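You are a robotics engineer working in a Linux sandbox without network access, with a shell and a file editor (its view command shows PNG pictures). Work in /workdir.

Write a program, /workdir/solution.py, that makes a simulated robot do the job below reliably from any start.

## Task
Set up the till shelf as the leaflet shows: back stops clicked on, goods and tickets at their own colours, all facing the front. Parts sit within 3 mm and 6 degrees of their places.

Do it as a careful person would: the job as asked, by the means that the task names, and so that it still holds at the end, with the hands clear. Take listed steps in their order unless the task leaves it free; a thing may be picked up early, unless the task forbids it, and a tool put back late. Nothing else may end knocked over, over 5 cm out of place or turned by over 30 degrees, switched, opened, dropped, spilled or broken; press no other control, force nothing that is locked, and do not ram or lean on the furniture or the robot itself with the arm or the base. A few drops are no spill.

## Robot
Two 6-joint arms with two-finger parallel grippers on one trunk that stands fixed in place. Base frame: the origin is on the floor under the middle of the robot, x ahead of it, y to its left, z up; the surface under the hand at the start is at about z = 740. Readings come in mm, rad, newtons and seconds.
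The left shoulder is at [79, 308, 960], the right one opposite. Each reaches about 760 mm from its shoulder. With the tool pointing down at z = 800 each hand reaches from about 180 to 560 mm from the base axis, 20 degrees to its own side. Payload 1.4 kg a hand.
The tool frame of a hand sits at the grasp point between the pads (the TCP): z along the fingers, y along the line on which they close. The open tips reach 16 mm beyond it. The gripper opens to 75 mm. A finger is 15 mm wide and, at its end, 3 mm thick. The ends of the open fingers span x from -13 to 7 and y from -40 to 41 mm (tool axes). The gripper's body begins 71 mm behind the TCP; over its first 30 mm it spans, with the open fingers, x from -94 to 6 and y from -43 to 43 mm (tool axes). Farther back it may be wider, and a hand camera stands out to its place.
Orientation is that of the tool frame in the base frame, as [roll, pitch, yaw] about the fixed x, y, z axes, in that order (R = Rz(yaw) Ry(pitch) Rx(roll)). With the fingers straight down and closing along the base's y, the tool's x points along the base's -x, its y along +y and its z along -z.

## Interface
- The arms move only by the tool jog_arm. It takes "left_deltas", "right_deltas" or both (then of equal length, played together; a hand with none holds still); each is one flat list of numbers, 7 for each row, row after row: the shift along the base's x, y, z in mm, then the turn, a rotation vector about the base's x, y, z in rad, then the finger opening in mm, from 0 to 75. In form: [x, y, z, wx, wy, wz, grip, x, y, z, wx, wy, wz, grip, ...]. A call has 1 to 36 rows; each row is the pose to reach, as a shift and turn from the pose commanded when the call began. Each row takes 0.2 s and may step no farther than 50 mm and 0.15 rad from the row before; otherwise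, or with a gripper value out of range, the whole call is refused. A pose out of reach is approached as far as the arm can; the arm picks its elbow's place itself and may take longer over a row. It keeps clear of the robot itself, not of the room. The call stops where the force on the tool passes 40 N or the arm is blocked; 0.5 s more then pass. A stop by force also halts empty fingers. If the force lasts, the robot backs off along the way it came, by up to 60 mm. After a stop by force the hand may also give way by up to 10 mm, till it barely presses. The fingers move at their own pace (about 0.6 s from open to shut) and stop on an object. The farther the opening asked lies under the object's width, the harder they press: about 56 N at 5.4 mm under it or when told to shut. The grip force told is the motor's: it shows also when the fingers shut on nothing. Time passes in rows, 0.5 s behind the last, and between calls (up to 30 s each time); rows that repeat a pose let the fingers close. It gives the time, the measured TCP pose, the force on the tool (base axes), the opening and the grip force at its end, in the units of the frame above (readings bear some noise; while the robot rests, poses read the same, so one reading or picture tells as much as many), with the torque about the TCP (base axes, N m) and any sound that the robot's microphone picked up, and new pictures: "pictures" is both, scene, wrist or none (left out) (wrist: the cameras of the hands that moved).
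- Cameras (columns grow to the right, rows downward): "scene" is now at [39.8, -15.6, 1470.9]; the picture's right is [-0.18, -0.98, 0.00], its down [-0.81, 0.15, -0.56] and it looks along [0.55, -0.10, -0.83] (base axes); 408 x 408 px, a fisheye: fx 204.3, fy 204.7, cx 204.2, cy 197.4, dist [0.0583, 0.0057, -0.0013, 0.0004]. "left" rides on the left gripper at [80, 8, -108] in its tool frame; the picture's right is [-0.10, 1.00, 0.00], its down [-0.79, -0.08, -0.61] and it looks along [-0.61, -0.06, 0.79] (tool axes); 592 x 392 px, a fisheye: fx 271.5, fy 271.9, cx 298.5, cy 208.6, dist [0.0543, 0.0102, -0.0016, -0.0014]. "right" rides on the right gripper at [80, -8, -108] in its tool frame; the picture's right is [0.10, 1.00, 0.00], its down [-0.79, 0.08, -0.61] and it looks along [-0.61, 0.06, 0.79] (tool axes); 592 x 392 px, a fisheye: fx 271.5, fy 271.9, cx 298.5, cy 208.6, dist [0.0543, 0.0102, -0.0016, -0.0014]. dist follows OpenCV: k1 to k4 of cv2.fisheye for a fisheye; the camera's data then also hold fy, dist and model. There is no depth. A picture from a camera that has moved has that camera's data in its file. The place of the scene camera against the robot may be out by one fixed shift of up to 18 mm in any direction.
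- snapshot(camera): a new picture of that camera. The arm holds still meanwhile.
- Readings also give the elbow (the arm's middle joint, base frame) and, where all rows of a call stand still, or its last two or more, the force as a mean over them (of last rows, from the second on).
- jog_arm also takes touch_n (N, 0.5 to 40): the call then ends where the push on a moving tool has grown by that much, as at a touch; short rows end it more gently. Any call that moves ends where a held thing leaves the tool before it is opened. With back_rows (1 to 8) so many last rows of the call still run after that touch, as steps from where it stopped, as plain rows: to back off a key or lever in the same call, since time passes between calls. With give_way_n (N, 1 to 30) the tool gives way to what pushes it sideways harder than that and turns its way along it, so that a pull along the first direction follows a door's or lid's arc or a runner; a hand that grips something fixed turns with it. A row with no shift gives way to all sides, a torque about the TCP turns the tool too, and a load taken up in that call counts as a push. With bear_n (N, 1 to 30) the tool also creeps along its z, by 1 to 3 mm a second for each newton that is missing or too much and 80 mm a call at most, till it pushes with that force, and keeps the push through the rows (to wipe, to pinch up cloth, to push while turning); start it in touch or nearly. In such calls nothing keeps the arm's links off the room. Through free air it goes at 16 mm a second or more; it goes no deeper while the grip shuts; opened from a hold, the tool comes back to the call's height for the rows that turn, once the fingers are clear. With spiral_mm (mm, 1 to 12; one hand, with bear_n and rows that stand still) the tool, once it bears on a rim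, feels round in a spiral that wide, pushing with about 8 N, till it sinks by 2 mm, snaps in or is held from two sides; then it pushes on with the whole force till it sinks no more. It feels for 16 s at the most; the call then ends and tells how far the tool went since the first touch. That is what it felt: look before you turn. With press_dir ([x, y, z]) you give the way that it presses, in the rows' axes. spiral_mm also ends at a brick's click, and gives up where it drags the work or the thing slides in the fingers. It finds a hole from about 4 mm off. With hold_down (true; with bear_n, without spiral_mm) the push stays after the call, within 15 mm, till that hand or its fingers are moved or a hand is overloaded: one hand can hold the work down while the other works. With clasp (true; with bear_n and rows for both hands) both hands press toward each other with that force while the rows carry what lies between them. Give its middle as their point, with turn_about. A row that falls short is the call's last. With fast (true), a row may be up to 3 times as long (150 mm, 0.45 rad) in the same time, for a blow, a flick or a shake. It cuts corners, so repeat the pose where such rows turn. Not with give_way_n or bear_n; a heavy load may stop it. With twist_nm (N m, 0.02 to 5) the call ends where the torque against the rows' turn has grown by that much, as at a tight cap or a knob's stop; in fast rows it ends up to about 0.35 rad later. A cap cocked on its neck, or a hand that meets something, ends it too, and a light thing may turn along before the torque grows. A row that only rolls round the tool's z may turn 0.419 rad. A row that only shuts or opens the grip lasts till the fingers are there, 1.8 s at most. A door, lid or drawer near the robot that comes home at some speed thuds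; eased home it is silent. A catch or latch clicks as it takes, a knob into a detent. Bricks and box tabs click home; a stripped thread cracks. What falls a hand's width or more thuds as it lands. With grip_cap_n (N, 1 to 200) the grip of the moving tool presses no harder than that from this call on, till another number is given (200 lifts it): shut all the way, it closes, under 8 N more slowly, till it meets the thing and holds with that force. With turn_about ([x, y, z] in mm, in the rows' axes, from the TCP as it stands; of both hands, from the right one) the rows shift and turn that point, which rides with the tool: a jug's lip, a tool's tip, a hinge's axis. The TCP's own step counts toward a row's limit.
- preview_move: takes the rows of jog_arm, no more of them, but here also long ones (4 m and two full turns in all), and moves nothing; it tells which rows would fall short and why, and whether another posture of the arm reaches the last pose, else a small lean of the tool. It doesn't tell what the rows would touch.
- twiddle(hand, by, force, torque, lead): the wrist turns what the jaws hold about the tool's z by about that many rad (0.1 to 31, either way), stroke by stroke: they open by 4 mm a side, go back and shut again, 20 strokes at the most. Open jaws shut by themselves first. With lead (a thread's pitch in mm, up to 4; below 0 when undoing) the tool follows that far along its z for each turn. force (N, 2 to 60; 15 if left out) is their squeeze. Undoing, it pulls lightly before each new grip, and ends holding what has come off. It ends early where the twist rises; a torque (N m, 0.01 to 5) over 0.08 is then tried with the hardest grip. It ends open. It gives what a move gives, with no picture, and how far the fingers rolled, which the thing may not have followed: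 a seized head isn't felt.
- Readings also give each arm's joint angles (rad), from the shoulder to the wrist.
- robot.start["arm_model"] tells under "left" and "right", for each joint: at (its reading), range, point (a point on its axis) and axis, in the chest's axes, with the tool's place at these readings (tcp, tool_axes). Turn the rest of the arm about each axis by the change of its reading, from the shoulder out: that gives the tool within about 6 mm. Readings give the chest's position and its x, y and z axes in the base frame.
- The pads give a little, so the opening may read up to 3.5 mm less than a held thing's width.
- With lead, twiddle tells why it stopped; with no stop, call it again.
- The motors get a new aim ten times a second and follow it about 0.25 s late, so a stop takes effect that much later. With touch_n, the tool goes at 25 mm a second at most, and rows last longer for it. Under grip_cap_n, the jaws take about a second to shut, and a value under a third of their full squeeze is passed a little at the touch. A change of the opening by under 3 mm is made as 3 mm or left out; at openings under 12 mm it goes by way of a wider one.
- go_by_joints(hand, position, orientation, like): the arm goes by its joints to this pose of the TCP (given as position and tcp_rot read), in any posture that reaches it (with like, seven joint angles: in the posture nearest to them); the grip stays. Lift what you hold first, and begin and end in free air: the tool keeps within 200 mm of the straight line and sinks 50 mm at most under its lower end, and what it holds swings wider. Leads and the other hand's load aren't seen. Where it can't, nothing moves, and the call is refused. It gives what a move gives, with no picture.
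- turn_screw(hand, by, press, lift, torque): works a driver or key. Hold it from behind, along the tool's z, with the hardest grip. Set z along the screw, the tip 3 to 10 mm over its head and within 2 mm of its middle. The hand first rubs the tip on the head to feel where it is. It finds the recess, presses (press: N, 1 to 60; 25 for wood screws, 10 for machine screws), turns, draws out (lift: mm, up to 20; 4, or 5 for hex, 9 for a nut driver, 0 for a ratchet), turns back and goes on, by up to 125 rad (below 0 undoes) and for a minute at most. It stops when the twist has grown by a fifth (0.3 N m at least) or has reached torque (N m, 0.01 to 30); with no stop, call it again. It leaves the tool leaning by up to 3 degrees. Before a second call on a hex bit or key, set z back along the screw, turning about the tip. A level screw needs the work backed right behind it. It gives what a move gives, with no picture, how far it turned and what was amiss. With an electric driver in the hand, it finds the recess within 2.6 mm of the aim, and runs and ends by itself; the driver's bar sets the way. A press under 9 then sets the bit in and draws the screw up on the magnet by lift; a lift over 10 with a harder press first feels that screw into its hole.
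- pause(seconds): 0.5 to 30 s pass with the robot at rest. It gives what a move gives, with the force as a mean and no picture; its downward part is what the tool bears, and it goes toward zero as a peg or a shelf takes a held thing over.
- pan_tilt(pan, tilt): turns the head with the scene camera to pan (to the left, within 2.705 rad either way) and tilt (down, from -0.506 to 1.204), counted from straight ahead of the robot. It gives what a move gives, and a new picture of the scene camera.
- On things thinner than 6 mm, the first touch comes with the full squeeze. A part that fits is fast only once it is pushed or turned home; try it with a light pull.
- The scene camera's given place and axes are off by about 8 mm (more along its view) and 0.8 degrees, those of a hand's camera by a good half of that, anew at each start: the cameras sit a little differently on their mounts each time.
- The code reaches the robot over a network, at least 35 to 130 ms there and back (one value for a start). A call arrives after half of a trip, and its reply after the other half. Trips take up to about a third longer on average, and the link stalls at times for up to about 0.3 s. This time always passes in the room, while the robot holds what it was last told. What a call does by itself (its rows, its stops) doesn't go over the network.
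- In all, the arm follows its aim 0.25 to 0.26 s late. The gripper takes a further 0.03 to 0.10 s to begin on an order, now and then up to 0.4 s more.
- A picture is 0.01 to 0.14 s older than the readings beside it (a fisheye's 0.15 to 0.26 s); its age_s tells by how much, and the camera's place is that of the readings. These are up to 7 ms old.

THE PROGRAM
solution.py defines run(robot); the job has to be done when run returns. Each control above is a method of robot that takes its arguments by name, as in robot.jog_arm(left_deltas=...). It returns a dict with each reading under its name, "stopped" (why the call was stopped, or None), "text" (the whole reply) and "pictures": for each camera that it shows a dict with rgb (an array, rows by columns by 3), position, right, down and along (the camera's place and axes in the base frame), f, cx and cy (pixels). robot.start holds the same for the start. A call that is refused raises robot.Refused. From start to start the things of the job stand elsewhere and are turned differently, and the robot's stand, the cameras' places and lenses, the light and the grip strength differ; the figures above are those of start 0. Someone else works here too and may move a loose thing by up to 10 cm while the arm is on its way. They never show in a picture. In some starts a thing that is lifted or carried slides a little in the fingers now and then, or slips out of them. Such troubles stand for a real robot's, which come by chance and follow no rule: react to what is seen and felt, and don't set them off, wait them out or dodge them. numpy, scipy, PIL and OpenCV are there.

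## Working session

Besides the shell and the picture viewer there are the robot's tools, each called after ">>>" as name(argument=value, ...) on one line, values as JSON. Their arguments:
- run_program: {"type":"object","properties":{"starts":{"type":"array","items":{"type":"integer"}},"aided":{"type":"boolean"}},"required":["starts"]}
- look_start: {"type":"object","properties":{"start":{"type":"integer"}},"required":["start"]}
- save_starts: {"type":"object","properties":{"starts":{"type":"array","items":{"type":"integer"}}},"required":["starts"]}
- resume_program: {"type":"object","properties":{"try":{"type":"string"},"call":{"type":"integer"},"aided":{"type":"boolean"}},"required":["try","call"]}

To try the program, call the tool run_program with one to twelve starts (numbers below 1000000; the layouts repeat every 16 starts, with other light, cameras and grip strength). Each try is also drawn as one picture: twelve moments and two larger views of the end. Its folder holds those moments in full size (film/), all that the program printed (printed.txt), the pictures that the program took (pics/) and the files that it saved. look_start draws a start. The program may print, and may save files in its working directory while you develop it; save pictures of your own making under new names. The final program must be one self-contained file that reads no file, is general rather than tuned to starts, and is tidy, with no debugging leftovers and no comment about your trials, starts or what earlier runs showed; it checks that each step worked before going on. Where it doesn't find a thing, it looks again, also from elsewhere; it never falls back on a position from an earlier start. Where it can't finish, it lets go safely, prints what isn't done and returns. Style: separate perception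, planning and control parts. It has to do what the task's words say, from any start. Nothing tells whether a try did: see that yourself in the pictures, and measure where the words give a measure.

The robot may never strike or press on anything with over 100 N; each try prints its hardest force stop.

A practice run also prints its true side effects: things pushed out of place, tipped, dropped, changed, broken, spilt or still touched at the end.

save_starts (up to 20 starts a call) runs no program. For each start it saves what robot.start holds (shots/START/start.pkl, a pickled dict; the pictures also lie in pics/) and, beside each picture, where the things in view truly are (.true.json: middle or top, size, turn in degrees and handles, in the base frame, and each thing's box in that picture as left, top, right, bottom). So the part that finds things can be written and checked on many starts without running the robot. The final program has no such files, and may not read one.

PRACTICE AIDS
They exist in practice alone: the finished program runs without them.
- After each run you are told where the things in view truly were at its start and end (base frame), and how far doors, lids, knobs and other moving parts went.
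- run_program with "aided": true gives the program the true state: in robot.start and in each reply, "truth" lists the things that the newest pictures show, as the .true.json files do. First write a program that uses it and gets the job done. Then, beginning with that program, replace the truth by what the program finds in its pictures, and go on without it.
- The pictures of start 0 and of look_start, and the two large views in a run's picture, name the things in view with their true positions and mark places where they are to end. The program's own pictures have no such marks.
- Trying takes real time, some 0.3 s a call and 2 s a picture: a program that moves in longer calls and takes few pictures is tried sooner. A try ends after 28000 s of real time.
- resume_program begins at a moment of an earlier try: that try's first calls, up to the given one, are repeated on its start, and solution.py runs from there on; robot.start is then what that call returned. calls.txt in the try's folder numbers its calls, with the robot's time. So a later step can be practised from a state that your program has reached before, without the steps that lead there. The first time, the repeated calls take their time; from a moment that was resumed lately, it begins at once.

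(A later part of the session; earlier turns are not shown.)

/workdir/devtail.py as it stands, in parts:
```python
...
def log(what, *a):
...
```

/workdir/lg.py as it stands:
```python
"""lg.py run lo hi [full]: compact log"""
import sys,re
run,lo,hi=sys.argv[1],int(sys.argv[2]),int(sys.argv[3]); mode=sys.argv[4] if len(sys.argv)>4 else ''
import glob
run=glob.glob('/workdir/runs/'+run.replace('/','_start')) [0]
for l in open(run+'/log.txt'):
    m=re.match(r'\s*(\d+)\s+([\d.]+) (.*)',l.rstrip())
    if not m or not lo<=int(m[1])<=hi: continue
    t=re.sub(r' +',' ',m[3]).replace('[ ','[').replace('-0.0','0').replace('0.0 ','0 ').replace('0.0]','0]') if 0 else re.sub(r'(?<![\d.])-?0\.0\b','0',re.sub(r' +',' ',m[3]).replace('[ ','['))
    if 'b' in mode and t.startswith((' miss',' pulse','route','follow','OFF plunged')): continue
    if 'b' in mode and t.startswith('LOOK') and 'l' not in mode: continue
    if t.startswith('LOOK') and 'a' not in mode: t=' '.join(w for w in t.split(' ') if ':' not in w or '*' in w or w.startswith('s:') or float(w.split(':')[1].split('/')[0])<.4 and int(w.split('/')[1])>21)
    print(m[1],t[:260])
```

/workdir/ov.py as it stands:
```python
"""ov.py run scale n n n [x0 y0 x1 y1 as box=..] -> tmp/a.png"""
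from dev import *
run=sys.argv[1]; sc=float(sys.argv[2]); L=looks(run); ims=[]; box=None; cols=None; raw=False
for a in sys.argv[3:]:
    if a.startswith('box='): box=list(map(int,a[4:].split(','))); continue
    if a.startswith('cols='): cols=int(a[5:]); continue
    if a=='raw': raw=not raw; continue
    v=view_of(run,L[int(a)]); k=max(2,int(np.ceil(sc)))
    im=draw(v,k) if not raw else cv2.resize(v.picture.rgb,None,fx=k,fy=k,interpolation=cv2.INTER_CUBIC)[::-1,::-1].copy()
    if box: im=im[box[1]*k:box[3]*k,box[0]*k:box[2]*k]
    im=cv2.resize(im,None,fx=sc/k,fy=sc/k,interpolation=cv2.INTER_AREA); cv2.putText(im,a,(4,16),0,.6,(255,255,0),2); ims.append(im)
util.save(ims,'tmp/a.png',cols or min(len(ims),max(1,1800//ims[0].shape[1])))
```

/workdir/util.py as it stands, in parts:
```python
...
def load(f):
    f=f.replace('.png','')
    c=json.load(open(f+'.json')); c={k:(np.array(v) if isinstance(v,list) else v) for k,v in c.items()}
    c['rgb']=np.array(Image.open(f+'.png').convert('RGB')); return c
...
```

>>> run_program(starts=[16,21], aided=true)

```text
start 16: the program ran to its end; ended at 710 s after 590 calls; force stops 0; side effects: none; picture: runs/020_start16/film.png
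truly, at the start (base frame, mm): shelf divider middle [540.0, 153.0, 775.0], turned -90.0 degrees; shelf divider middle [540.0, 107.0, 775.0], turned -90.0 degrees; bubble mix bottle middle [539.0, -269.0, 801.0], turned -85.0 degrees; bubble mix bottle middle [639.0, -370.0, 801.0], turned -102.0 degrees; pink price ticket middle [585.0, 225.0, 769.0], turned -90.0 degrees; cotton bud box middle [637.0, -256.0, 799.0], turned -115.0 degrees; cotton bud box middle [435.0, -390.0, 799.0], turned -98.0 degrees; blue price ticket middle [465.0, 225.0, 769.0], turned -90.0 degrees; hand gel bottle middle [465.0, -243.0, 803.0], turned -109.0 degrees; hand gel bottle middle [540.0, -378.0, 803.0], turned -106.0 degrees; green price ticket middle [525.0, 225.0, 769.0], turned -90.0 degrees; back stop middle [443.0, 295.0, 774.0], turned -82.0 degrees; back stop middle [540.0, 312.0, 774.0], turned -81.0 degrees; back stop middle [727.0, 272.0, 774.0], turned -95.0 degrees; till shelf middle [534.0, -50.0, 774.0], turned -90.0 degrees
truly, at the end (base frame, mm): shelf divider middle [540.0, 153.0, 775.0], turned -90.0 degrees; shelf divider middle [540.0, 107.0, 775.0], turned -90.0 degrees; bubble mix bottle middle [539.0, -269.0, 801.0], turned -85.0 degrees; bubble mix bottle middle [639.0, -370.0, 801.0], turned -102.0 degrees; pink price ticket middle [425.0, 26.0, 751.0], turned -90.0 degrees; cotton bud box middle [637.0, -256.0, 799.0], turned -115.0 degrees; cotton bud box middle [435.0, -390.0, 799.0], turned -98.0 degrees; blue price ticket middle [450.0, -43.0, 769.0], turned -90.0 degrees; hand gel bottle middle [465.0, -243.0, 803.0], turned -109.0 degrees; hand gel bottle middle [540.0, -378.0, 803.0], turned -106.0 degrees; green price ticket middle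 [493.0, 226.0, 749.0], turned -90.0 degrees; back stop middle [443.0, 296.0, 774.0], turned -82.0 degrees; back stop middle [540.0, 312.0, 774.0], turned -81.0 degrees; back stop middle [727.0, 272.0, 774.0], turned -95.0 degrees
green ticket: the green ticket has slid too far in the fingers
green ticket: the green ticket has slid too far in the fingers
green ticket: the green ticket is not where it was
green ticket: the green ticket is not where it was
pink ticket: the left arm was stopped: stopped in row 3 (left hand): the held thing left the tool; the commanded pose is now the measured one
pink ticket: the pink ticket is not where it was
pink ticket: the pink ticket is not where it was
pink ticket: the pink ticket is not where it was
green ticket: the green ticket is not where it was
green ticket: the green ticket is not where it was
green ticket: the green ticket is not where it was
green ticket: the green ticket is not where it was
pink ticket: the pink ticket is not where it was
pink ticket: the pink ticket is not where it was
pink ticket: the pink ticket is not where it was
pink ticket: the pink ticket is not where it was
Not done: green ticket, pink ticket
wall 1505 s, sim 710 s, calls 590

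start 21: the program ran to its end; ended at 355 s after 270 calls; force stops 3, the hardest at 45 N; side effects: none; picture: runs/020_start21/film.png
truly, at the start (base frame, mm): shelf divider middle [490.0, 503.0, 775.0], turned -90.0 degrees; shelf divider middle [490.0, 457.0, 775.0], turned -90.0 degrees; bubble mix bottle middle [490.0, 143.0, 801.0], turned -100.0 degrees; bubble mix bottle middle [667.0, -4.0, 801.0], turned -93.0 degrees; pink price ticket middle [535.0, 575.0, 769.0], turned -90.0 degrees; cotton bud box middle [655.0, 231.0, 799.0], turned -66.0 degrees; cotton bud box middle [481.0, 22.0, 799.0], turned -69.0 degrees; blue price ticket middle [415.0, 575.0, 769.0], turned -90.0 degrees; hand gel bottle middle [305.0, 195.0, 803.0], turned -64.0 degrees; hand gel bottle middle [401.0, 116.0, 803.0], turned -103.0 degrees; green price ticket middle [475.0, 575.0, 769.0], turned -90.0 degrees; back stop middle [332.0, 690.0, 774.0], turned -115.0 degrees; back stop middle [605.0, 558.0, 774.0], turned -56.0 degrees; back stop middle [647.0, 643.0, 774.0], turned -59.0 degrees; till shelf middle [484.0, 300.0, 774.0], turned -90.0 degrees
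truly, at the end (base frame, mm): shelf divider middle [489.0, 502.0, 776.0], turned -90.0 degrees; shelf divider middle [489.0, 457.0, 775.0], turned -90.0 degrees; bubble mix bottle middle [490.0, 143.0, 801.0], turned -100.0 degrees; bubble mix bottle middle [667.0, -4.0, 801.0], turned -93.0 degrees; pink price ticket middle [510.0, 556.0, 756.0], turned -90.0 degrees; cotton bud box middle [655.0, 231.0, 799.0], turned -66.0 degrees; cotton bud box middle [481.0, 22.0, 799.0], turned -69.0 degrees; blue price ticket middle [362.0, 306.0, 741.0], turned -88.0 degrees; hand gel bottle middle [305.0, 195.0, 803.0], turned -64.0 degrees; hand gel bottle middle [401.0, 116.0, 803.0], turned -103.0 degrees; green price ticket middle [369.0, 234.0, 741.0], turned -90.0 degrees; back stop middle [332.0, 690.0, 774.0], turned -115.0 degrees; back stop middle [605.0, 558.0, 774.0], turned -56.0 degrees; back stop middle [647.0, 643.0, 774.0], turned -59.0 degrees
blue ticket: the blue ticket has not stayed in its place
blue ticket: the blue ticket is not where it was
blue ticket: the blue ticket is not where it was
blue ticket: the blue ticket is not where it was
green ticket: the green ticket has not stayed in its place
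green ticket: the green ticket cannot be brought there
green ticket: the green ticket cannot be brought there
green ticket: the green ticket cannot be brought there
pink ticket: the left arm was stopped: stopped in row 3 (left hand): the force on the tool passed its limit at 42 N (the readings are from after the stop); the commanded pose is now the measured one
pink ticket: the pink ticket is not where it was
pink ticket: the pink ticket is not where it was
pink ticket: the pink ticket is not where it was
blue ticket: the blue ticket is not where it was
blue ticket: the blue ticket is not where it was
blue ticket: the blue ticket is not where it was
blue ticket: the blue ticket is not where it was
green ticket: the green ticket cannot be brought there
green ticket: the green ticket cannot be brought there
green ticket: the green ticket cannot be brought there
green ticket: the green ticket cannot be brought there
pink ticket: the pink ticket is not where it was
pink ticket: the pink ticket is not where it was
pink ticket: the pink ticket is not where it was
pink ticket: the pink ticket is not where it was
Not done: blue ticket, green ticket, pink ticket
wall 718 s, sim 355 s, calls 270
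```

```bash
cd /workdir && python lg.py 020/16 0 210 bl | grep -v '^[0-9]* grip [56]' | cut -c1-200 | head -90
```

```text
5 survey [516.9 -56.3] -0.3 [('divider', 518, 101), ('divider', 518, 147), ('blue ticket', 443, 219), ('green ticket', 503, 219), ('pink ticket', 563, 218), ('green bottle', 514, -384), ('green bottle
5 PLAN blue ticket [443.0 219.0 748.0] yaw -0 -> blue ticket [425.0 -49.0] left tilt 38 yaw 0 cost 20.7
7 LOOK l tool [-20.9 0.8 -3.8] [2.5 1.5 -2.3] s:0.86/475
7 PLAN blue ticket [443.0 219.0 748.0] yaw -0 -> blue ticket [425.0 -49.0] left tilt 38 yaw 0 cost 20.7
9 LOOK l tool [-1.9 -1.5 1.1] [0.1 -0.4 -0.2] s:0.60/251 bt*:0.92/87 T err [-1.4 0 -0.1] yaw 0/0 tilt 0/0
9 PLAN blue ticket [442.0 219.0 748.0] yaw -0 -> blue ticket [425.0 -49.0] left tilt 43 yaw 0 cost 25.8
11 LOOK l tool [1.0 0.4 -0.1] [-0.1 0.1 0.1] s:0.62/97 bt*:0.91/98 T err [-0.8 0 -0.3] yaw 0/0 tilt 0/0
12 grip 0 -> 47.3 N 32.1 None
15 LOOK l tool [1.5 1.8 -3.4] [0.8 -0.1 -0.4] grip [0.7 -0.5 0.7] [-0.5 -0.9 0.2] s:0.76/407 gb:0.25/38 bt*:0.72/128 T err [-0.1 -0.5 -1.0] yaw -1/0 tilt 1/0
18 LOOK l tool [1.7 2.1 -0.3] [0.1 0 0.3] grip [-0.7 0 0] [0.3 0.7 -0.2] s:0.67/394 d:0.32/67 gb:0.38/22 bt*:0.68/105 T err [0.5 -0.1 -0.5] yaw -0/0 tilt 1/1
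24 LOOK l tool [-0.8 -1.3 0.2] [0 0 -0.2] grip [0.1 0 0] [0 -0.1 0] s:0.74/374 d:0.31/65 gb:0.35/31 bt*:0.69/104 T err [0.5 -0.3 -0.5] yaw -1/0 tilt 1/1
26 LOOK l tool [-0.1 0.6 -0.3] [0 0 0.1] grip [0.5 0 0] [-0.1 -0.5 0] s:0.73/409 d:0.31/65 gb:0.30/27 bt*:0.59/129 T err [0.6 -0.2 -0.9] yaw -1/0 tilt 1/1
29 LOOK l tool [-0.3 -0.5 0.2] [0 0 -0.1] grip [-0.5 0 0] [0.1 0.4 0] s:0.73/376 d:0.30/64 gb:0.33/33 bt*:0.69/104 T err [0.2 0 -0.6] yaw -0/0 tilt 1/1
29 OFF lined blue ticket [-0.2 -1.2 15.4] [-0.6 0.4 -0.1] T err [0.2 0 -0.6] yaw -0/0 tilt 1/1
31 SOUGHT blue ticket [4.6 0.1 -0.4] [-0.3 6.5 0.1] support 0.70 -> 0.87
31 LOOK l tool [1.5 0.5 1.1] [0 -0.1 0.1] grip [4.4 0.3 -0.4] [-0.4 6.8 0.2] s:0.64/450 bt*:0.87/60 T err [6.9 0.9 -1.4] yaw 0/0 tilt 7/1
31 OFF seen blue ticket [5.0 0.8 3.7] [-0.2 7.3 0.2] T err [6.9 0.9 -1.4] yaw 0/0 tilt 7/1
34 LOOK l tool [-0.8 1.0 -1.1] [0 0.2 0.1] s:0.78/525 bt*:0.99/70 bs:0.33/24 T err [1.1 0.1 -1.0] yaw 0/0 tilt 3/3
34 OFF left blue ticket [4.1 0.1 -0.9] [-0.1 -3.4 0.2] T err [1.1 0.1 -1.0] yaw 0/0 tilt 3/3
34 PLAN green ticket [503.0 218.0 748.0] yaw -0 -> green ticket [424.0 -126.0] left tilt 38 yaw 0 cost 20.5
36 LOOK l tool [-1.2 -4.0 3.7] [-0.7 -0.3 0.1] s:0.68/173 gt*:0.93/71 T err [-1.1 -0.1 -0.1] yaw -0/0 tilt 0/0
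36 PLAN green ticket [503.0 219.0 748.0] yaw -0 -> green ticket [424.0 -126.0] left tilt 38 yaw 0 cost 20.5
38 LOOK l tool [0.2 0.8 -0.8] [0 0.2 0.1] s:0.19/93 gt*:0.96/100 T err [-1.2 0 -0.4] yaw 0/0 tilt 0/0
40 grip 0 -> 47.3 N 30.4 None
43 LOOK l tool [0.8 2.3 -5.2] [0.8 0 -0.3] grip [0.6 0.1 0.5] [0.1 -0.8 -0.1] s:0.71/485 d:0.26/40 gt*:0.65/130 T err [0.2 0.9 -1.1] yaw -1/0 tilt 1/1
50 LOOK l tool [0.2 0.2 -0.2] [0.1 -0.1 0] grip [0.4 -0.1 0] [0 -0.4 0.1] s:0.68/492 d:0.27/37 gt*:0.64/129 T err [0.2 0.7 -0.6] yaw -0/0 tilt 2/1
53 LOOK l tool [-0.3 0 -0.2] [0 0.1 0] grip [-0.9 0 0] [0 1.0 0] s:0.73/483 d:0.31/36 gt*:0.74/110 T err [0.5 0.4 -0.6] yaw -1/0 tilt 1/1
57 LOOK l tool [-0.1 0.2 -0.1] [0 0 0] grip [0.3 0 0.1] [-0.1 -0.5 0.1] s:0.70/506 d:0.31/36 gt*:0.61/129 T err [0.5 0.4 -1.1] yaw -1/0 tilt 2/1
64 LOOK l tool [0.2 0 0.3] [0 0 0] grip [0 0 0] [0.1 0 -0.1] s:0.71/505 d:0.31/36 gt*:0.66/130 T err [-0.1 0.4 -0.7] yaw -1/0 tilt 2/1
64 OFF lined green ticket [0.9 -1.2 17.3] [-1.3 -0.9 -0.7] T err [-0.1 0.4 -0.7] yaw -1/0 tilt 2/1
66 LOOK l tool [0.5 -0.4 1.4] [-0.1 -0.1 0] grip [-0.5 0 -0.1] [0 0.7 0] s:0.68/507 d:0.03/34 gt*:0.72/101 T err [0 0.9 -1.2] yaw -1/0 tilt 1/1
66 OFF seen green ticket [-0.3 0.5 8.8] [-0.8 0.2 -0.7] T err [0 0.9 -1.2] yaw -1/0 tilt 1/1
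73 LOOK l tool [-0.4 0.3 -1.4] [0.1 0.1 0] grip [1.5 -0.1 0.1] [-0.2 -1.8 0.2] s:0.69/489 d:0.30/37 gt*:0.70/129 T err [0.9 0.3 -0.5] yaw -1/0 tilt 3/1
80 SOUGHT green ticket [0.9 0 0.4] [0 -3.8 0] support 0.63 -> 0.78
80 LOOK l tool [-0.3 -0.1 -0.1] [0 0 0] grip [0.2 0.1 0.4] [0.1 -3.3 -0.2] s:0.68/484 d:0.29/34 gt*:0.75/128 T err [-0.7 0.5 0.1] yaw -1/0 tilt 6/2
87 LOOK l tool [0.1 -0.4 0.5] [-0.1 -0.1 -0.1] grip [0 0 0] [0 -0.1 0] s:0.70/476 d:0.28/37 gt*:0.78/124 T err [-0.7 -0.1 -0.9] yaw -0/0 tilt 6/2
94 LOOK l tool [-0.1 0.2 -0.2] [0 0 0] grip [-0.1 0 0] [0 0.2 0] s:0.70/484 d:0.32/37 gt*:0.76/119 T err [-0.3 0.8 -0.7] yaw -1/-1 tilt 5/2
94 OFF lined green ticket [0.3 0 15.4] [-2.0 -5.0 -1.0] T err [-0.3 0.8 -0.7] yaw -1/-1 tilt 5/2
96 LOOK l tool [1.3 0.1 1.8] [-0.1 -0.2 0.1] grip [0 -0.1 0] [-0.1 0.1 0.2] s:0.69/479 d:0.32/37 gt*:0.75/126 T err [-0.5 0.4 -0.9] yaw -1/0 tilt 5/1
96 OFF seen green ticket [-1.0 1.7 12.2] [-1.7 -4.8 -0.8] T err [-0.5 0.4 -0.9] yaw -1/0 tilt 5/1
99 LOOK l tool [-1.6 0.6 -1.9] [0.1 0.2 0.1] grip [-0.1 0.1 -0.1] [0 0.2 0] s:0.70/506 d:0.30/37 gt*:0.74/115 T err [-0.5 0.6 -0.2] yaw -0/0 tilt 1/5
101 LOOK l tool [0.1 0.1 0.1] [0 0 -0.1] grip [0.2 0 0] [0 -0.3 -0.1] s:0.72/497 d:0.25/36 gt*:0.74/103 T err [-0.2 -0.4 0.5] yaw 0/1 tilt 0/5
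101 OFF lined green ticket [-0.4 -0.6 16.5] [-0.3 -0.2 0.3] T err [-0.2 -0.4 0.5] yaw 0/1 tilt 0/5
103 LOOK l tool [0.4 -0.2 1.6] [-0.1 -0.1 0] grip [0 -0.1 0] [0 0.1 0] s:0.72/502 gt*:0.72/112 T err [-0.1 0.1 -0.5] yaw 0/1 tilt 0/5
103 OFF seen green ticket [-1.4 1.0 11.5] [0.2 0.2 0.3] T err [-0.1 0.1 -0.5] yaw 0/1 tilt 0/5
106 LOOK l tool [-0.7 -0.2 -1.7] [0.1 0.1 -0.1] grip [-0.1 0 0] [0.1 0.3 -0.1] s:0.70/511 d:0.37/37 gt*:0.73/114 T err [-0.6 0.6 0] yaw 0/1 tilt 0/5
108 LOOK l tool [-0.2 0.3 -0.2] [0 0 0.1] grip [0.4 -0.1 0] [-0.2 -0.7 0.1] s:0.71/504 d:0.29/37 gt*:0.73/110 T err [0.3 0.2 -0.1] yaw 0/1 tilt 1/5
108 OFF lined green ticket [1.3 -1.1 14.9] [-0.4 -0.7 0.2] T err [0.3 0.2 -0.1] yaw 0/1 tilt 1/5
110 SOUGHT green ticket [3.0 -0.1 1.6] [0 -10.4 0.1] support 0.66 -> 0.85
110 LOOK l tool [1.1 -0.3 2.1] [-0.2 -0.2 0.1] grip [2.8 -0.2 1.6] [0.1 -9.9 0.2] s:0.72/506 d:0.31/37 gt*:0.85/85 T err [-0.6 0.1 0.6] yaw 0/1 tilt 11/5
110 OFF seen green ticket [5.0 0.1 10.0] [0.2 -10.6 0.5] T err [-0.6 0.1 0.6] yaw 0/1 tilt 11/5
118 LOOK l tool [-2.1 3.1 -2.6] [0.3 0.4 0.3] grip [0 0 0] [0 0 -0.1] s:0.79/416 gt*:0.62/104 T err [-0.6 -0.4 1.0] yaw 0/0 tilt 2/17
125 LOOK l tool [0.1 -1.4 0.7] [-0.1 -0.2 -0.2] grip [0 0 0] [0 0 0] s:0.77/440 gt*:0.64/106 T err [-0.3 0 1.2] yaw -0/0 tilt 2/15
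132 LOOK l tool [0.2 0.3 0.1] [0.1 0 -0.1] grip [0.1 0 0] [0 0 0] s:0.79/448 gt*:0.63/105 T err [-0.9 0.2 0.7] yaw -0/0 tilt 2/15
139 LOOK l tool [0 0.1 -0.3] [0 0 0.1] grip [-0.1 0 0] [0 0 0] s:0.79/451 gt*:0.64/104 T err [-0.7 0.6 1.1] yaw 0/0 tilt 2/15
139 OFF lined green ticket [0.4 0.9 14.1] [-1.7 -0.9 0.1] T err [-0.7 0.6 1.1] yaw 0/0 tilt 2/15
141 LOOK l tool [0.6 1.0 1.8] [-0.1 0 0.1] grip [0.1 0 0] [0 0 0] s:0.80/445 gt*:0.63/105 T err [-0.8 -0.2 0.5] yaw 0/0 tilt 2/15
141 OFF seen green ticket [1.2 0.2 12.5] [-1.4 -0.7 0.1] T err [-0.8 -0.2 0.5] yaw 0/0 tilt 2/15
141 RETRY the green ticket has slid too far in the fingers
144 LOOK l tool [-0.1 -0.8 -1.6] [0 0 -0.1] grip [-0.1 0 0] [0.1 0.1 0] s:0.79/435 gt*:0.65/105 T err [-0.6 0 1.3] yaw 0/0 tilt 1/16
144 RETRY the green ticket has slid too far in the fingers
147 LOOK l tool [-0.4 -0.1 0.1] [0 0 0] grip [0 0.1 0] [0.1 0 0.1] s:0.79/441 gt*:0.66/102 T err [-0.5 -0.6 2.0] yaw 0/0 tilt 1/16
155 LOOK l tool [-1.0 -0.8 0.5] [0 -0.1 -0.2] grip [-0.1 -0.1 0] [-0.1 0 0] s:0.75/490 bs:0.35/23 gt*:0.65/111 T err [-0.8 -0.5 1.2] yaw -0/0 tilt 3/15
162 LOOK l tool [0.6 0.4 -0.2] [0 0 0] grip [0 0 0] [0 0.1 0] s:0.79/446 gt*:0.63/105 T err [-1.0 0.4 0.9] yaw 0/0 tilt 3/15
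169 LOOK l tool [0 0.4 -0.4] [0 0 0.1] grip [0 0 0] [0 0.1 0] s:0.78/441 gt*:0.62/106 T err [-0.4 0 1.0] yaw -1/-1 tilt 3/15
176 LOOK l tool [0 -0.7 0.5] [-0.1 -0.1 -0.1] grip [0 0 0] [0 0 0] s:0.76/444 gt*:0.63/108 T err [-0.6 0.1 1.1] yaw -1/0 tilt 4/15
176 OFF lined green ticket [-0.5 -1.2 17.1] [-3.4 -0.9 -0.5] T err [-0.6 0.1 1.1] yaw -1/0 tilt 4/15
178 LOOK l tool [0.9 0 1.7] [-0.1 -0.1 0.1] grip [0.1 0 0] [0 0 0] s:0.73/458 gt*:0.86/78 T err [-1.0 0.8 0.4] yaw -1/0 tilt 3/16
178 OFF seen green ticket [-2.0 0.6 10.4] [-2.8 -0.6 -0.5] T err [-1.0 0.8 0.4] yaw -1/0 tilt 3/16
178 RETRY the green ticket has slid too far in the fingers
179 SETBACK the green ticket has slid too far in the fingers
181 LOOK l tool [0 -2.5 2.4] [-0.5 -0.2 0.4] grip [-0.5 0 0.2] [0 0.5 0.1] s:0.79/138 gt*:0.71/127 T err [-1.4 0.1 1.2] yaw 1/1 tilt 1/16
189 LOOK l tool [-0.3 -2.4 -0.1] [-0.1 0 -0.2] grip [0.1 0 0] [0.1 -0.1 -0.1] s:0.68/99 gt*:0.69/126 T err [-1.7 0.5 1.3] yaw -0/0 tilt 1/16
192 LOOK l tool [0.2 -0.2 0.1] [0 0 0] grip [0.1 0 -0.1] [0 -0.1 0] s:0.70/87 gt*:0.67/111 T err [-1.1 -0.5 1.2] yaw 0/0 tilt 0/16
192 OFF lined rack [2.4 -0.7 26.2] [-0.4 -0.1 0.1] T err [-1.1 -0.5 1.2] yaw 0/0 tilt 0/16
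194 LOOK l tool [0.1 -0.4 0.1] [-0.1 0.1 -0.1] grip [0.2 0 -0.1] [0 -0.2 0] s:0.51/37 gt*:0.65/128 T err [-1.0 0.1 1.2] yaw -0/0 tilt 3/19
194 OFF seen rack [-8.6 1.1 0.2] [0 3.0 -0.1] T err [-1.0 0.1 1.2] yaw -0/0 tilt 3/19
197 SOUGHT green ticket [-7.8 1.1 -13.2] [0.2 -1.8 0.2] support 0.21 -> 0.46
197 LOOK l tool [-0.2 2.1 -0.4] [0 0.1 0.4] s:0.81/203 gt*:0.42/72 T err [7.1 0.1 0] yaw 0/0 tilt 2/71
197 OFF left rack [-16.9 2.2 -13.0] [0.4 -1.6 0.2] T err [7.1 0.1 0] yaw 0/0 tilt 2/71
197 PLAN green ticket [487.0 221.0 735.0] yaw -0 -> green ticket [424.0 -126.0] left tilt 38 yaw 0 cost 20.9
199 SOUGHT green ticket [4.0 0.6 -7.7] [0 0 0.1] support 0.18 -> 0.46
199 LOOK l tool [-0.7 -0.1 -0.2] [0.1 -0.2 -0.1] s:0.62/159 gt*:0.49/61 T err [10.9 0.9 -7.7] yaw 0/0 tilt 2/71
199 PLAN green ticket [490.0 222.0 727.0] yaw 0 -> green ticket [424.0 -126.0] left tilt 38 yaw 0 cost 58.5
201 LOOK l tool [0 -1.0 0.1] [0 0.1 -0.2] gt*:0.07/84 T err [10.9 0.9 -7.7] yaw 0/0 tilt 2/71
202 grip 0 -> 47.3 N 32.3 None
205 SOUGHT green ticket [29.0 -0.9 3.4] [-1.2 -31.1 0.7] support 0.12 -> 0.53
205 LOOK l tool [3.4 3.1 -4.9] [0.7 0 -0.3] grip [29.1 -0.9 3.5] [-1.4 -31.2 0.9] s:0.68/493 d:0.27/42 gt*:0.54/82 T err [30.3 0.1 -8.6] yaw 0/-1 tilt 30/73
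205 RETRY the green ticket has slid too far in the fingers
207 LOOK l tool [0.1 1.4 1.2] [0.3 0 0.4] grip [0 0 0] [0 0 0] s:0.84/199 gt*:0.38/115 T err [22.6 0.8 -23.2] yaw 0/0 tilt 1/104
```

```bash
cd /workdir && grep -B1 -A0 'OFF plunged' runs/020_start16/log.txt | grep -v '^--' | cut -c1-150 | head -16; python lg.py 020/21 0 150 b | grep -v '^[0-9]* grip [56]' | cut -c1-200 | head -50; python ov.py runs/020_start16 3 box=170,100,420,300 cols=2 raw 64 66 31 34
```

```text
  30   42.8    pulse [ 0 27  0  0  0  0] -> [ -2  32  -5 -13   7  -1]
  30   42.8 OFF plunged blue ticket [-1.0 -0.0  3.0] [ 0.2  0.7 -0.0] 
  65   87.3    pulse [ 0 27  0  0  0  0] -> [ 0 19  0 -5  1 -1]
  65   87.3 OFF plunged green ticket [-0.4  0.9  7.5] [-0.6 -0.4 -0.7] 
  95  120.5    pulse [ 0 24  0  0  0  0] -> [-2  3 13 -8  1 -1]
  95  120.5 OFF plunged green ticket [-2.3  1.8 10.3] [-1.6 -4.7 -1.1] 
 102  128.3    pulse [ 0 26  0  0  0  0] -> [ 0 12  1  0  0  1]
 102  128.3 OFF plunged green ticket [-1.9  1.5 10.0] [0.3 0.2 0.3] 
 109  135.0    pulse [ 0 23  0  0  0  0] -> [ 0 17  0 -7  3  1]
 109  135.0 OFF plunged green ticket [0.9 0.6 6.3] [ 0.2 -0.5  0.3] 
 140  171.4    pulse [ 0 21  0  0  0  0] -> [ -2  37 -61  33   1  -1]
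 140  171.4 OFF plunged green ticket [ 0.5 -0.8 10.8] [-1.3 -0.6  0.0] 
 177  213.2    pulse [ 0 27  0  0  0  0] -> [-1 14  4 -3  0  0]
 177  213.2 OFF plunged green ticket [-3.1  0.7  8.7] [-2.7 -0.4 -0.6] 
 193  233.6    pulse [ 0 50  0  0  0  0] -> [ 1 59  0 -1 -2  2]
 193  233.6 OFF plunged rack [-8.8  1.6  0.3] [0.1 3.1 0.1] 
11 survey [506.1 325.2] 0 [('divider', 506, 482), ('divider', 506, 528), ('blue ticket', 431, 600), ('green ticket', 491, 600), ('pink ticket', 551, 600), ('green bottle', 320, 218), ('green bottle', 
11 PLAN blue ticket [431.0 600.0 748.0] yaw 0 -> blue ticket [414.0 332.0] left tilt 38 yaw 0 cost 20.3
13 PLAN blue ticket [431.0 600.0 748.0] yaw -0 -> blue ticket [414.0 332.0] left tilt 38 yaw 0 cost 22.3
15 PLAN blue ticket [430.0 600.0 748.0] yaw 0 -> blue ticket [414.0 332.0] left tilt 38 yaw 0 cost 22.6
18 grip 0 -> 47.2 N 33.4 None
21 SOUGHT blue ticket [0.7 -0.1 -0.2] [0.1 -1.3 0] support 0.73 -> 0.81
29 OFF lined blue ticket [2.0 0.7 16.5] [0.1 -0.4 0.2] T err [-0.9 -0.4 -0.5] yaw 0/0 tilt 0/4
31 OFF seen blue ticket [-0.3 0.6 11.2] [0 0.5 0.2] T err [-0.8 -0.3 0.2] yaw 0/0 tilt 1/5
33 OFF lined blue ticket [2.9 0.4 16.9] [0 -0.8 0.1] T err [-0.1 0.4 -0.1] yaw 0/0 tilt 1/4
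35 OFF seen blue ticket [1.6 0.4 9.8] [0 0.1 0.1] T err [-0.1 0.4 1.8] yaw 0/0 tilt 0/6
41 OFF lined blue ticket [1.2 0 16.5] [-0.1 0.9 0.2] T err [-0.2 0 -0.5] yaw 0/0 tilt 1/5
43 OFF seen blue ticket [-1.0 0 11.2] [-0.1 1.5 0.1] T err [-0.2 0 -0.8] yaw 0/0 tilt 2/7
45 OFF lined blue ticket [3.4 0.2 16.5] [-0.1 0.2 0.2] T err [-0.3 0.2 -0.5] yaw 0/0 tilt 0/6
47 SOUGHT blue ticket [3.1 -0.1 0.8] [-0.1 -8.0 0.1] support 0.70 -> 0.91
47 OFF seen blue ticket [5.6 0.1 7.0] [-0.1 -7.6 0.2] T err [0 0.1 -0.2] yaw 0/0 tilt 8/7
49 OFF lined blue ticket [3.2 0.2 17.4] [-0.2 -0.2 0.1] T err [0.3 0.3 0.4] yaw 0/0 tilt 0/14
51 OFF seen blue ticket [-7.3 -0.1 0.6] [-0.3 2.8 0.2] T err [0 0.1 -0.4] yaw 0/0 tilt 3/17
54 OFF left blue ticket [-7.3 -0.1 0] [0 0 0.2] T err [26.0 -0.1 28.0] yaw 0/0 tilt 0/90
56 OFF again blue ticket [-7.3 -0.1 0] [0 0 0.2] T err [26.0 -0.1 28.0] yaw 0/0 tilt 0/90
56 SETBACK the blue ticket has not stayed in its place
66 survey [506.1 325.2] 0 [('divider', 506, 482), ('divider', 506, 529), ('blue ticket', 406, 332), ('green ticket', 491, 600), ('pink ticket', 552, 600), ('green bottle', 321, 220), ('green bottle', 
66 PLAN blue ticket [406.0 332.0 748.0] yaw 0 -> blue ticket [414.0 332.0] left tilt 38 yaw 0 cost 23.8
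70 SETBACK the blue ticket is not where it was
80 survey [506.1 325.2] 0 [('divider', 506, 482), ('divider', 506, 528), ('blue ticket', 431, 600), ('green ticket', 491, 600), ('pink ticket', 551, 600), ('green bottle', 322, 220), ('green bottle', 
80 PLAN blue ticket [431.0 600.0 748.0] yaw 0 -> blue ticket [414.0 332.0] left tilt 38 yaw 0 cost 22.3
84 SETBACK the blue ticket is not where it was
94 survey [506.1 325.2] 0 [('divider', 506, 482), ('divider', 506, 528), ('blue ticket', 431, 600), ('green ticket', 491, 600), ('pink ticket', 551, 600), ('green bottle', 322, 220), ('green bottle', 
94 PLAN blue ticket [431.0 600.0 748.0] yaw 0 -> blue ticket [414.0 332.0] left tilt 38 yaw 0 cost 22.3
98 SETBACK the blue ticket is not where it was
108 survey [506.1 325.2] 0 [('divider', 506, 482), ('divider', 506, 528), ('blue ticket', 431, 600), ('green ticket', 491, 600), ('pink ticket', 552, 600), ('green bottle', 322, 220), ('green bottle',
108 PLAN green ticket [491.0 600.0 748.0] yaw -0 -> green ticket [414.0 255.0] left tilt 38 yaw 0 cost 27.8
110 SOUGHT green ticket [2.5 -0.1 -1.1] [0 -1.1 -0.1] support 0.82 -> 1.00
110 PLAN green ticket [492.0 600.0 747.0] yaw -0 -> green ticket [414.0 255.0] left tilt 38 yaw 0 cost 30.2
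112 SOUGHT green ticket [1.0 0.1 0.5] [0.4 -1.1 -0.6] support 0.71 -> 0.90
114 grip 0 -> 47.2 N 33.0 None
120 OFF lined green ticket [1.7 0 15.3] [0.4 0.2 0.1] T err [1.0 -0.1 -0.7] yaw 0/1 tilt 0/3
122 OFF seen green ticket [2.2 0.5 8.5] [0.8 0.4 0.2] T err [0.6 0.3 -0.5] yaw 0/1 tilt 1/3
126 SOUGHT green ticket [3.9 -0.1 1.1] [0 -10.8 0.3] support 0.65 -> 0.89
140 OFF lined green ticket [0.7 -0.3 13.7] [0.2 -8.3 -0.1] T err [0.9 -0.3 0.5] yaw -0/0 tilt 8/6
142 OFF seen green ticket [-8.3 2.1 -1.5] [1.0 -6.0 -0.3] T err [0.8 -0.1 -0.6] yaw -0/0 tilt 6/9
145 OFF left green ticket [-8.3 2.1 0] [0 0 -0.3] T err [15.0 -2.8 18.0] yaw -0/0 tilt 0/60
147 OFF again green ticket [-8.3 2.1 0] [0 0 -0.3] T err [15.0 -2.8 18.0] yaw -0/0 tilt 0/60
147 SETBACK the green ticket has not stayed in its place
```

View /workdir/tmp/a.png

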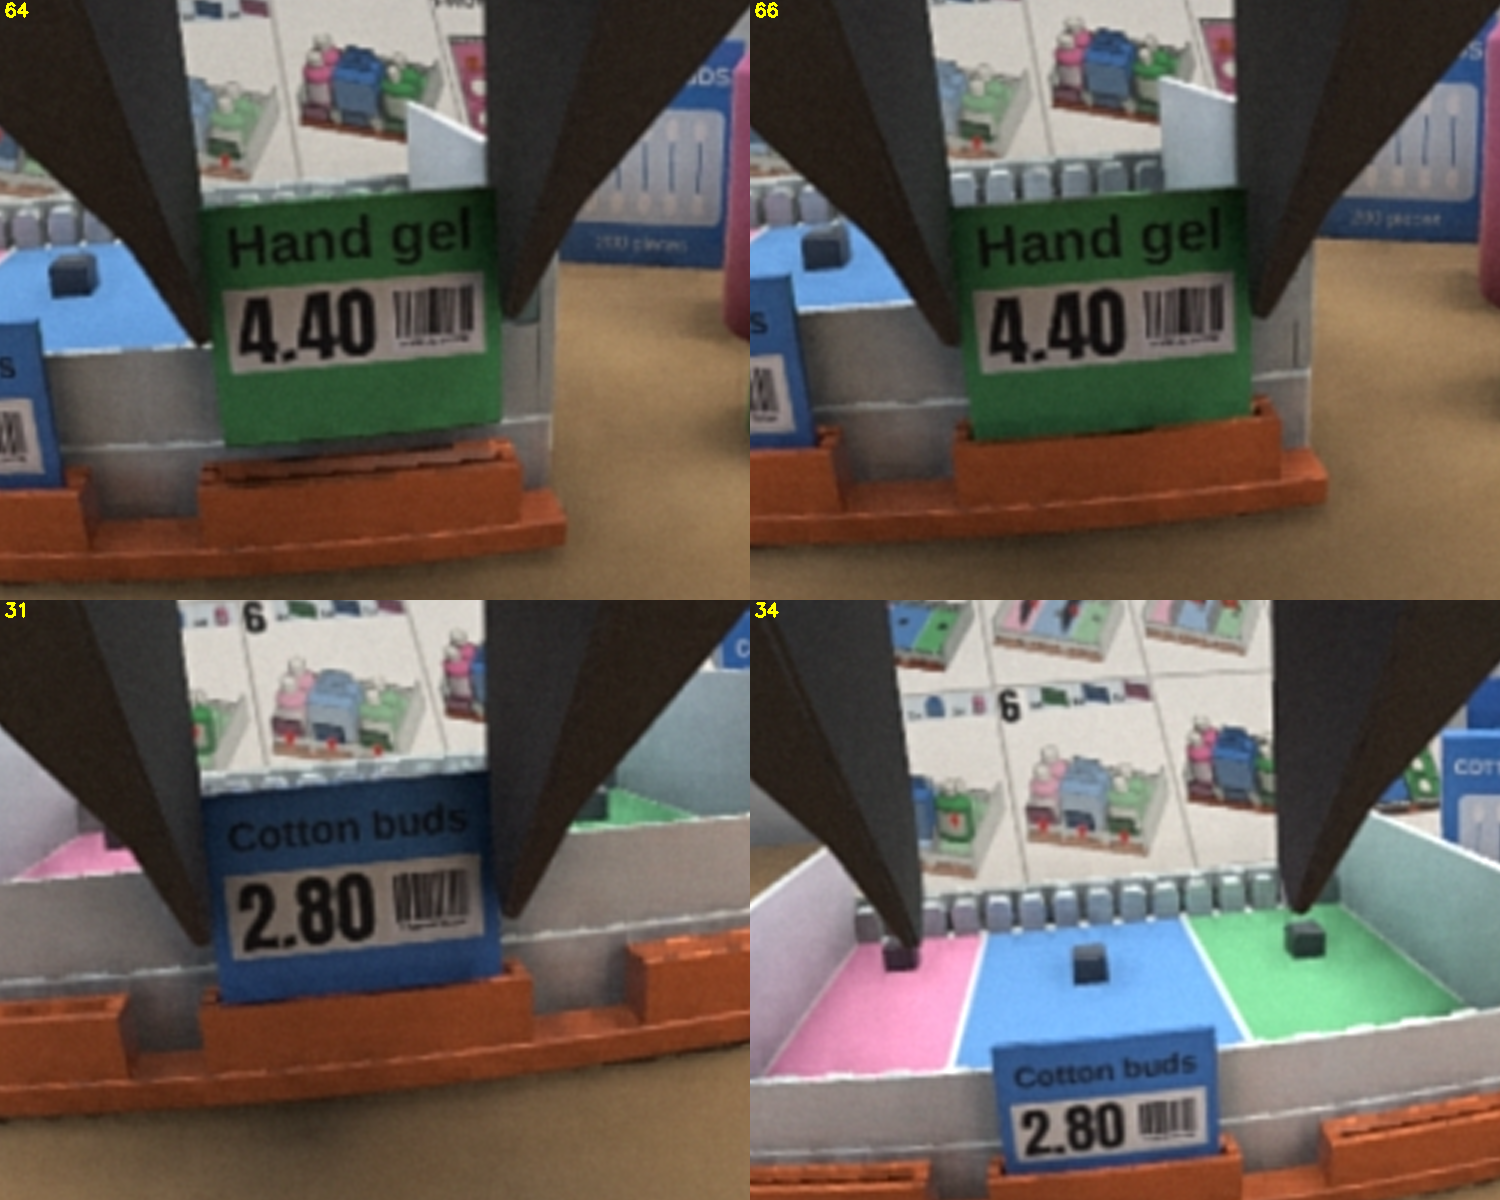

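```bash
cd /workdir && python - <<'E'
import pickle
for e in pickle.load(open('runs/020_start16/log.pkl','rb')):
    if e[0]=='truth' and e[1] in (15,31,34,43,64,66): print(e[1],[(t['name'][:6],t['centre'],t['tilt']) for t in e[2] if 'till' in t['name'] or 'ticket' in t['name']])
E
python ov.py runs/020_start16 6 box=215,150,365,275 cols=2 43 64; cp tmp/a.png tmp/b.png; python ov.py runs/020_start21 6 box=215,150,365,275 cols=2 29 45; python - <<'E'
import cv2,numpy as np
cv2.imwrite('/workdir/tmp/a.png',np.vstack([cv2.imread('/workdir/tmp/b.png'),cv2.imread('/workdir/tmp/a.png')]))
E
```

```text
15 [('pink p', [585.0, 225.0, 769.0], 0), ('blue p', [440.0, -42.0, 796.0], 0), ('green ', [525.0, 225.0, 769.0], 0), ('till s', [534.0, -50.0, 774.0], 0)]
31 [('pink p', [585.0, 225.0, 769.0], 0), ('blue p', [448.0, -43.0, 774.0], 1), ('green ', [525.0, 225.0, 769.0], 0), ('till s', [534.0, -50.0, 774.0], 0)]
34 [('pink p', [585.0, 225.0, 769.0], 0), ('blue p', [449.0, -43.0, 769.0], 3), ('green ', [525.0, 225.0, 769.0], 0), ('till s', [534.0, -50.0, 774.0], 0)]
43 [('pink p', [585.0, 225.0, 769.0], 0), ('blue p', [449.0, -43.0, 769.0], 3), ('green ', [437.0, -117.0, 793.0], 1), ('till s', [534.0, -50.0, 774.0], 0)]
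64 [('pink p', [585.0, 225.0, 769.0], 0), ('blue p', [449.0, -43.0, 769.0], 3), ('green ', [448.0, -121.0, 787.0], 1), ('till s', [534.0, -50.0, 774.0], 0)]
66 [('pink p', [585.0, 225.0, 769.0], 0), ('blue p', [449.0, -43.0, 769.0], 3), ('green ', [447.0, -120.0, 779.0], 1), ('till s', [534.0, -50.0, 774.0], 0)]
```

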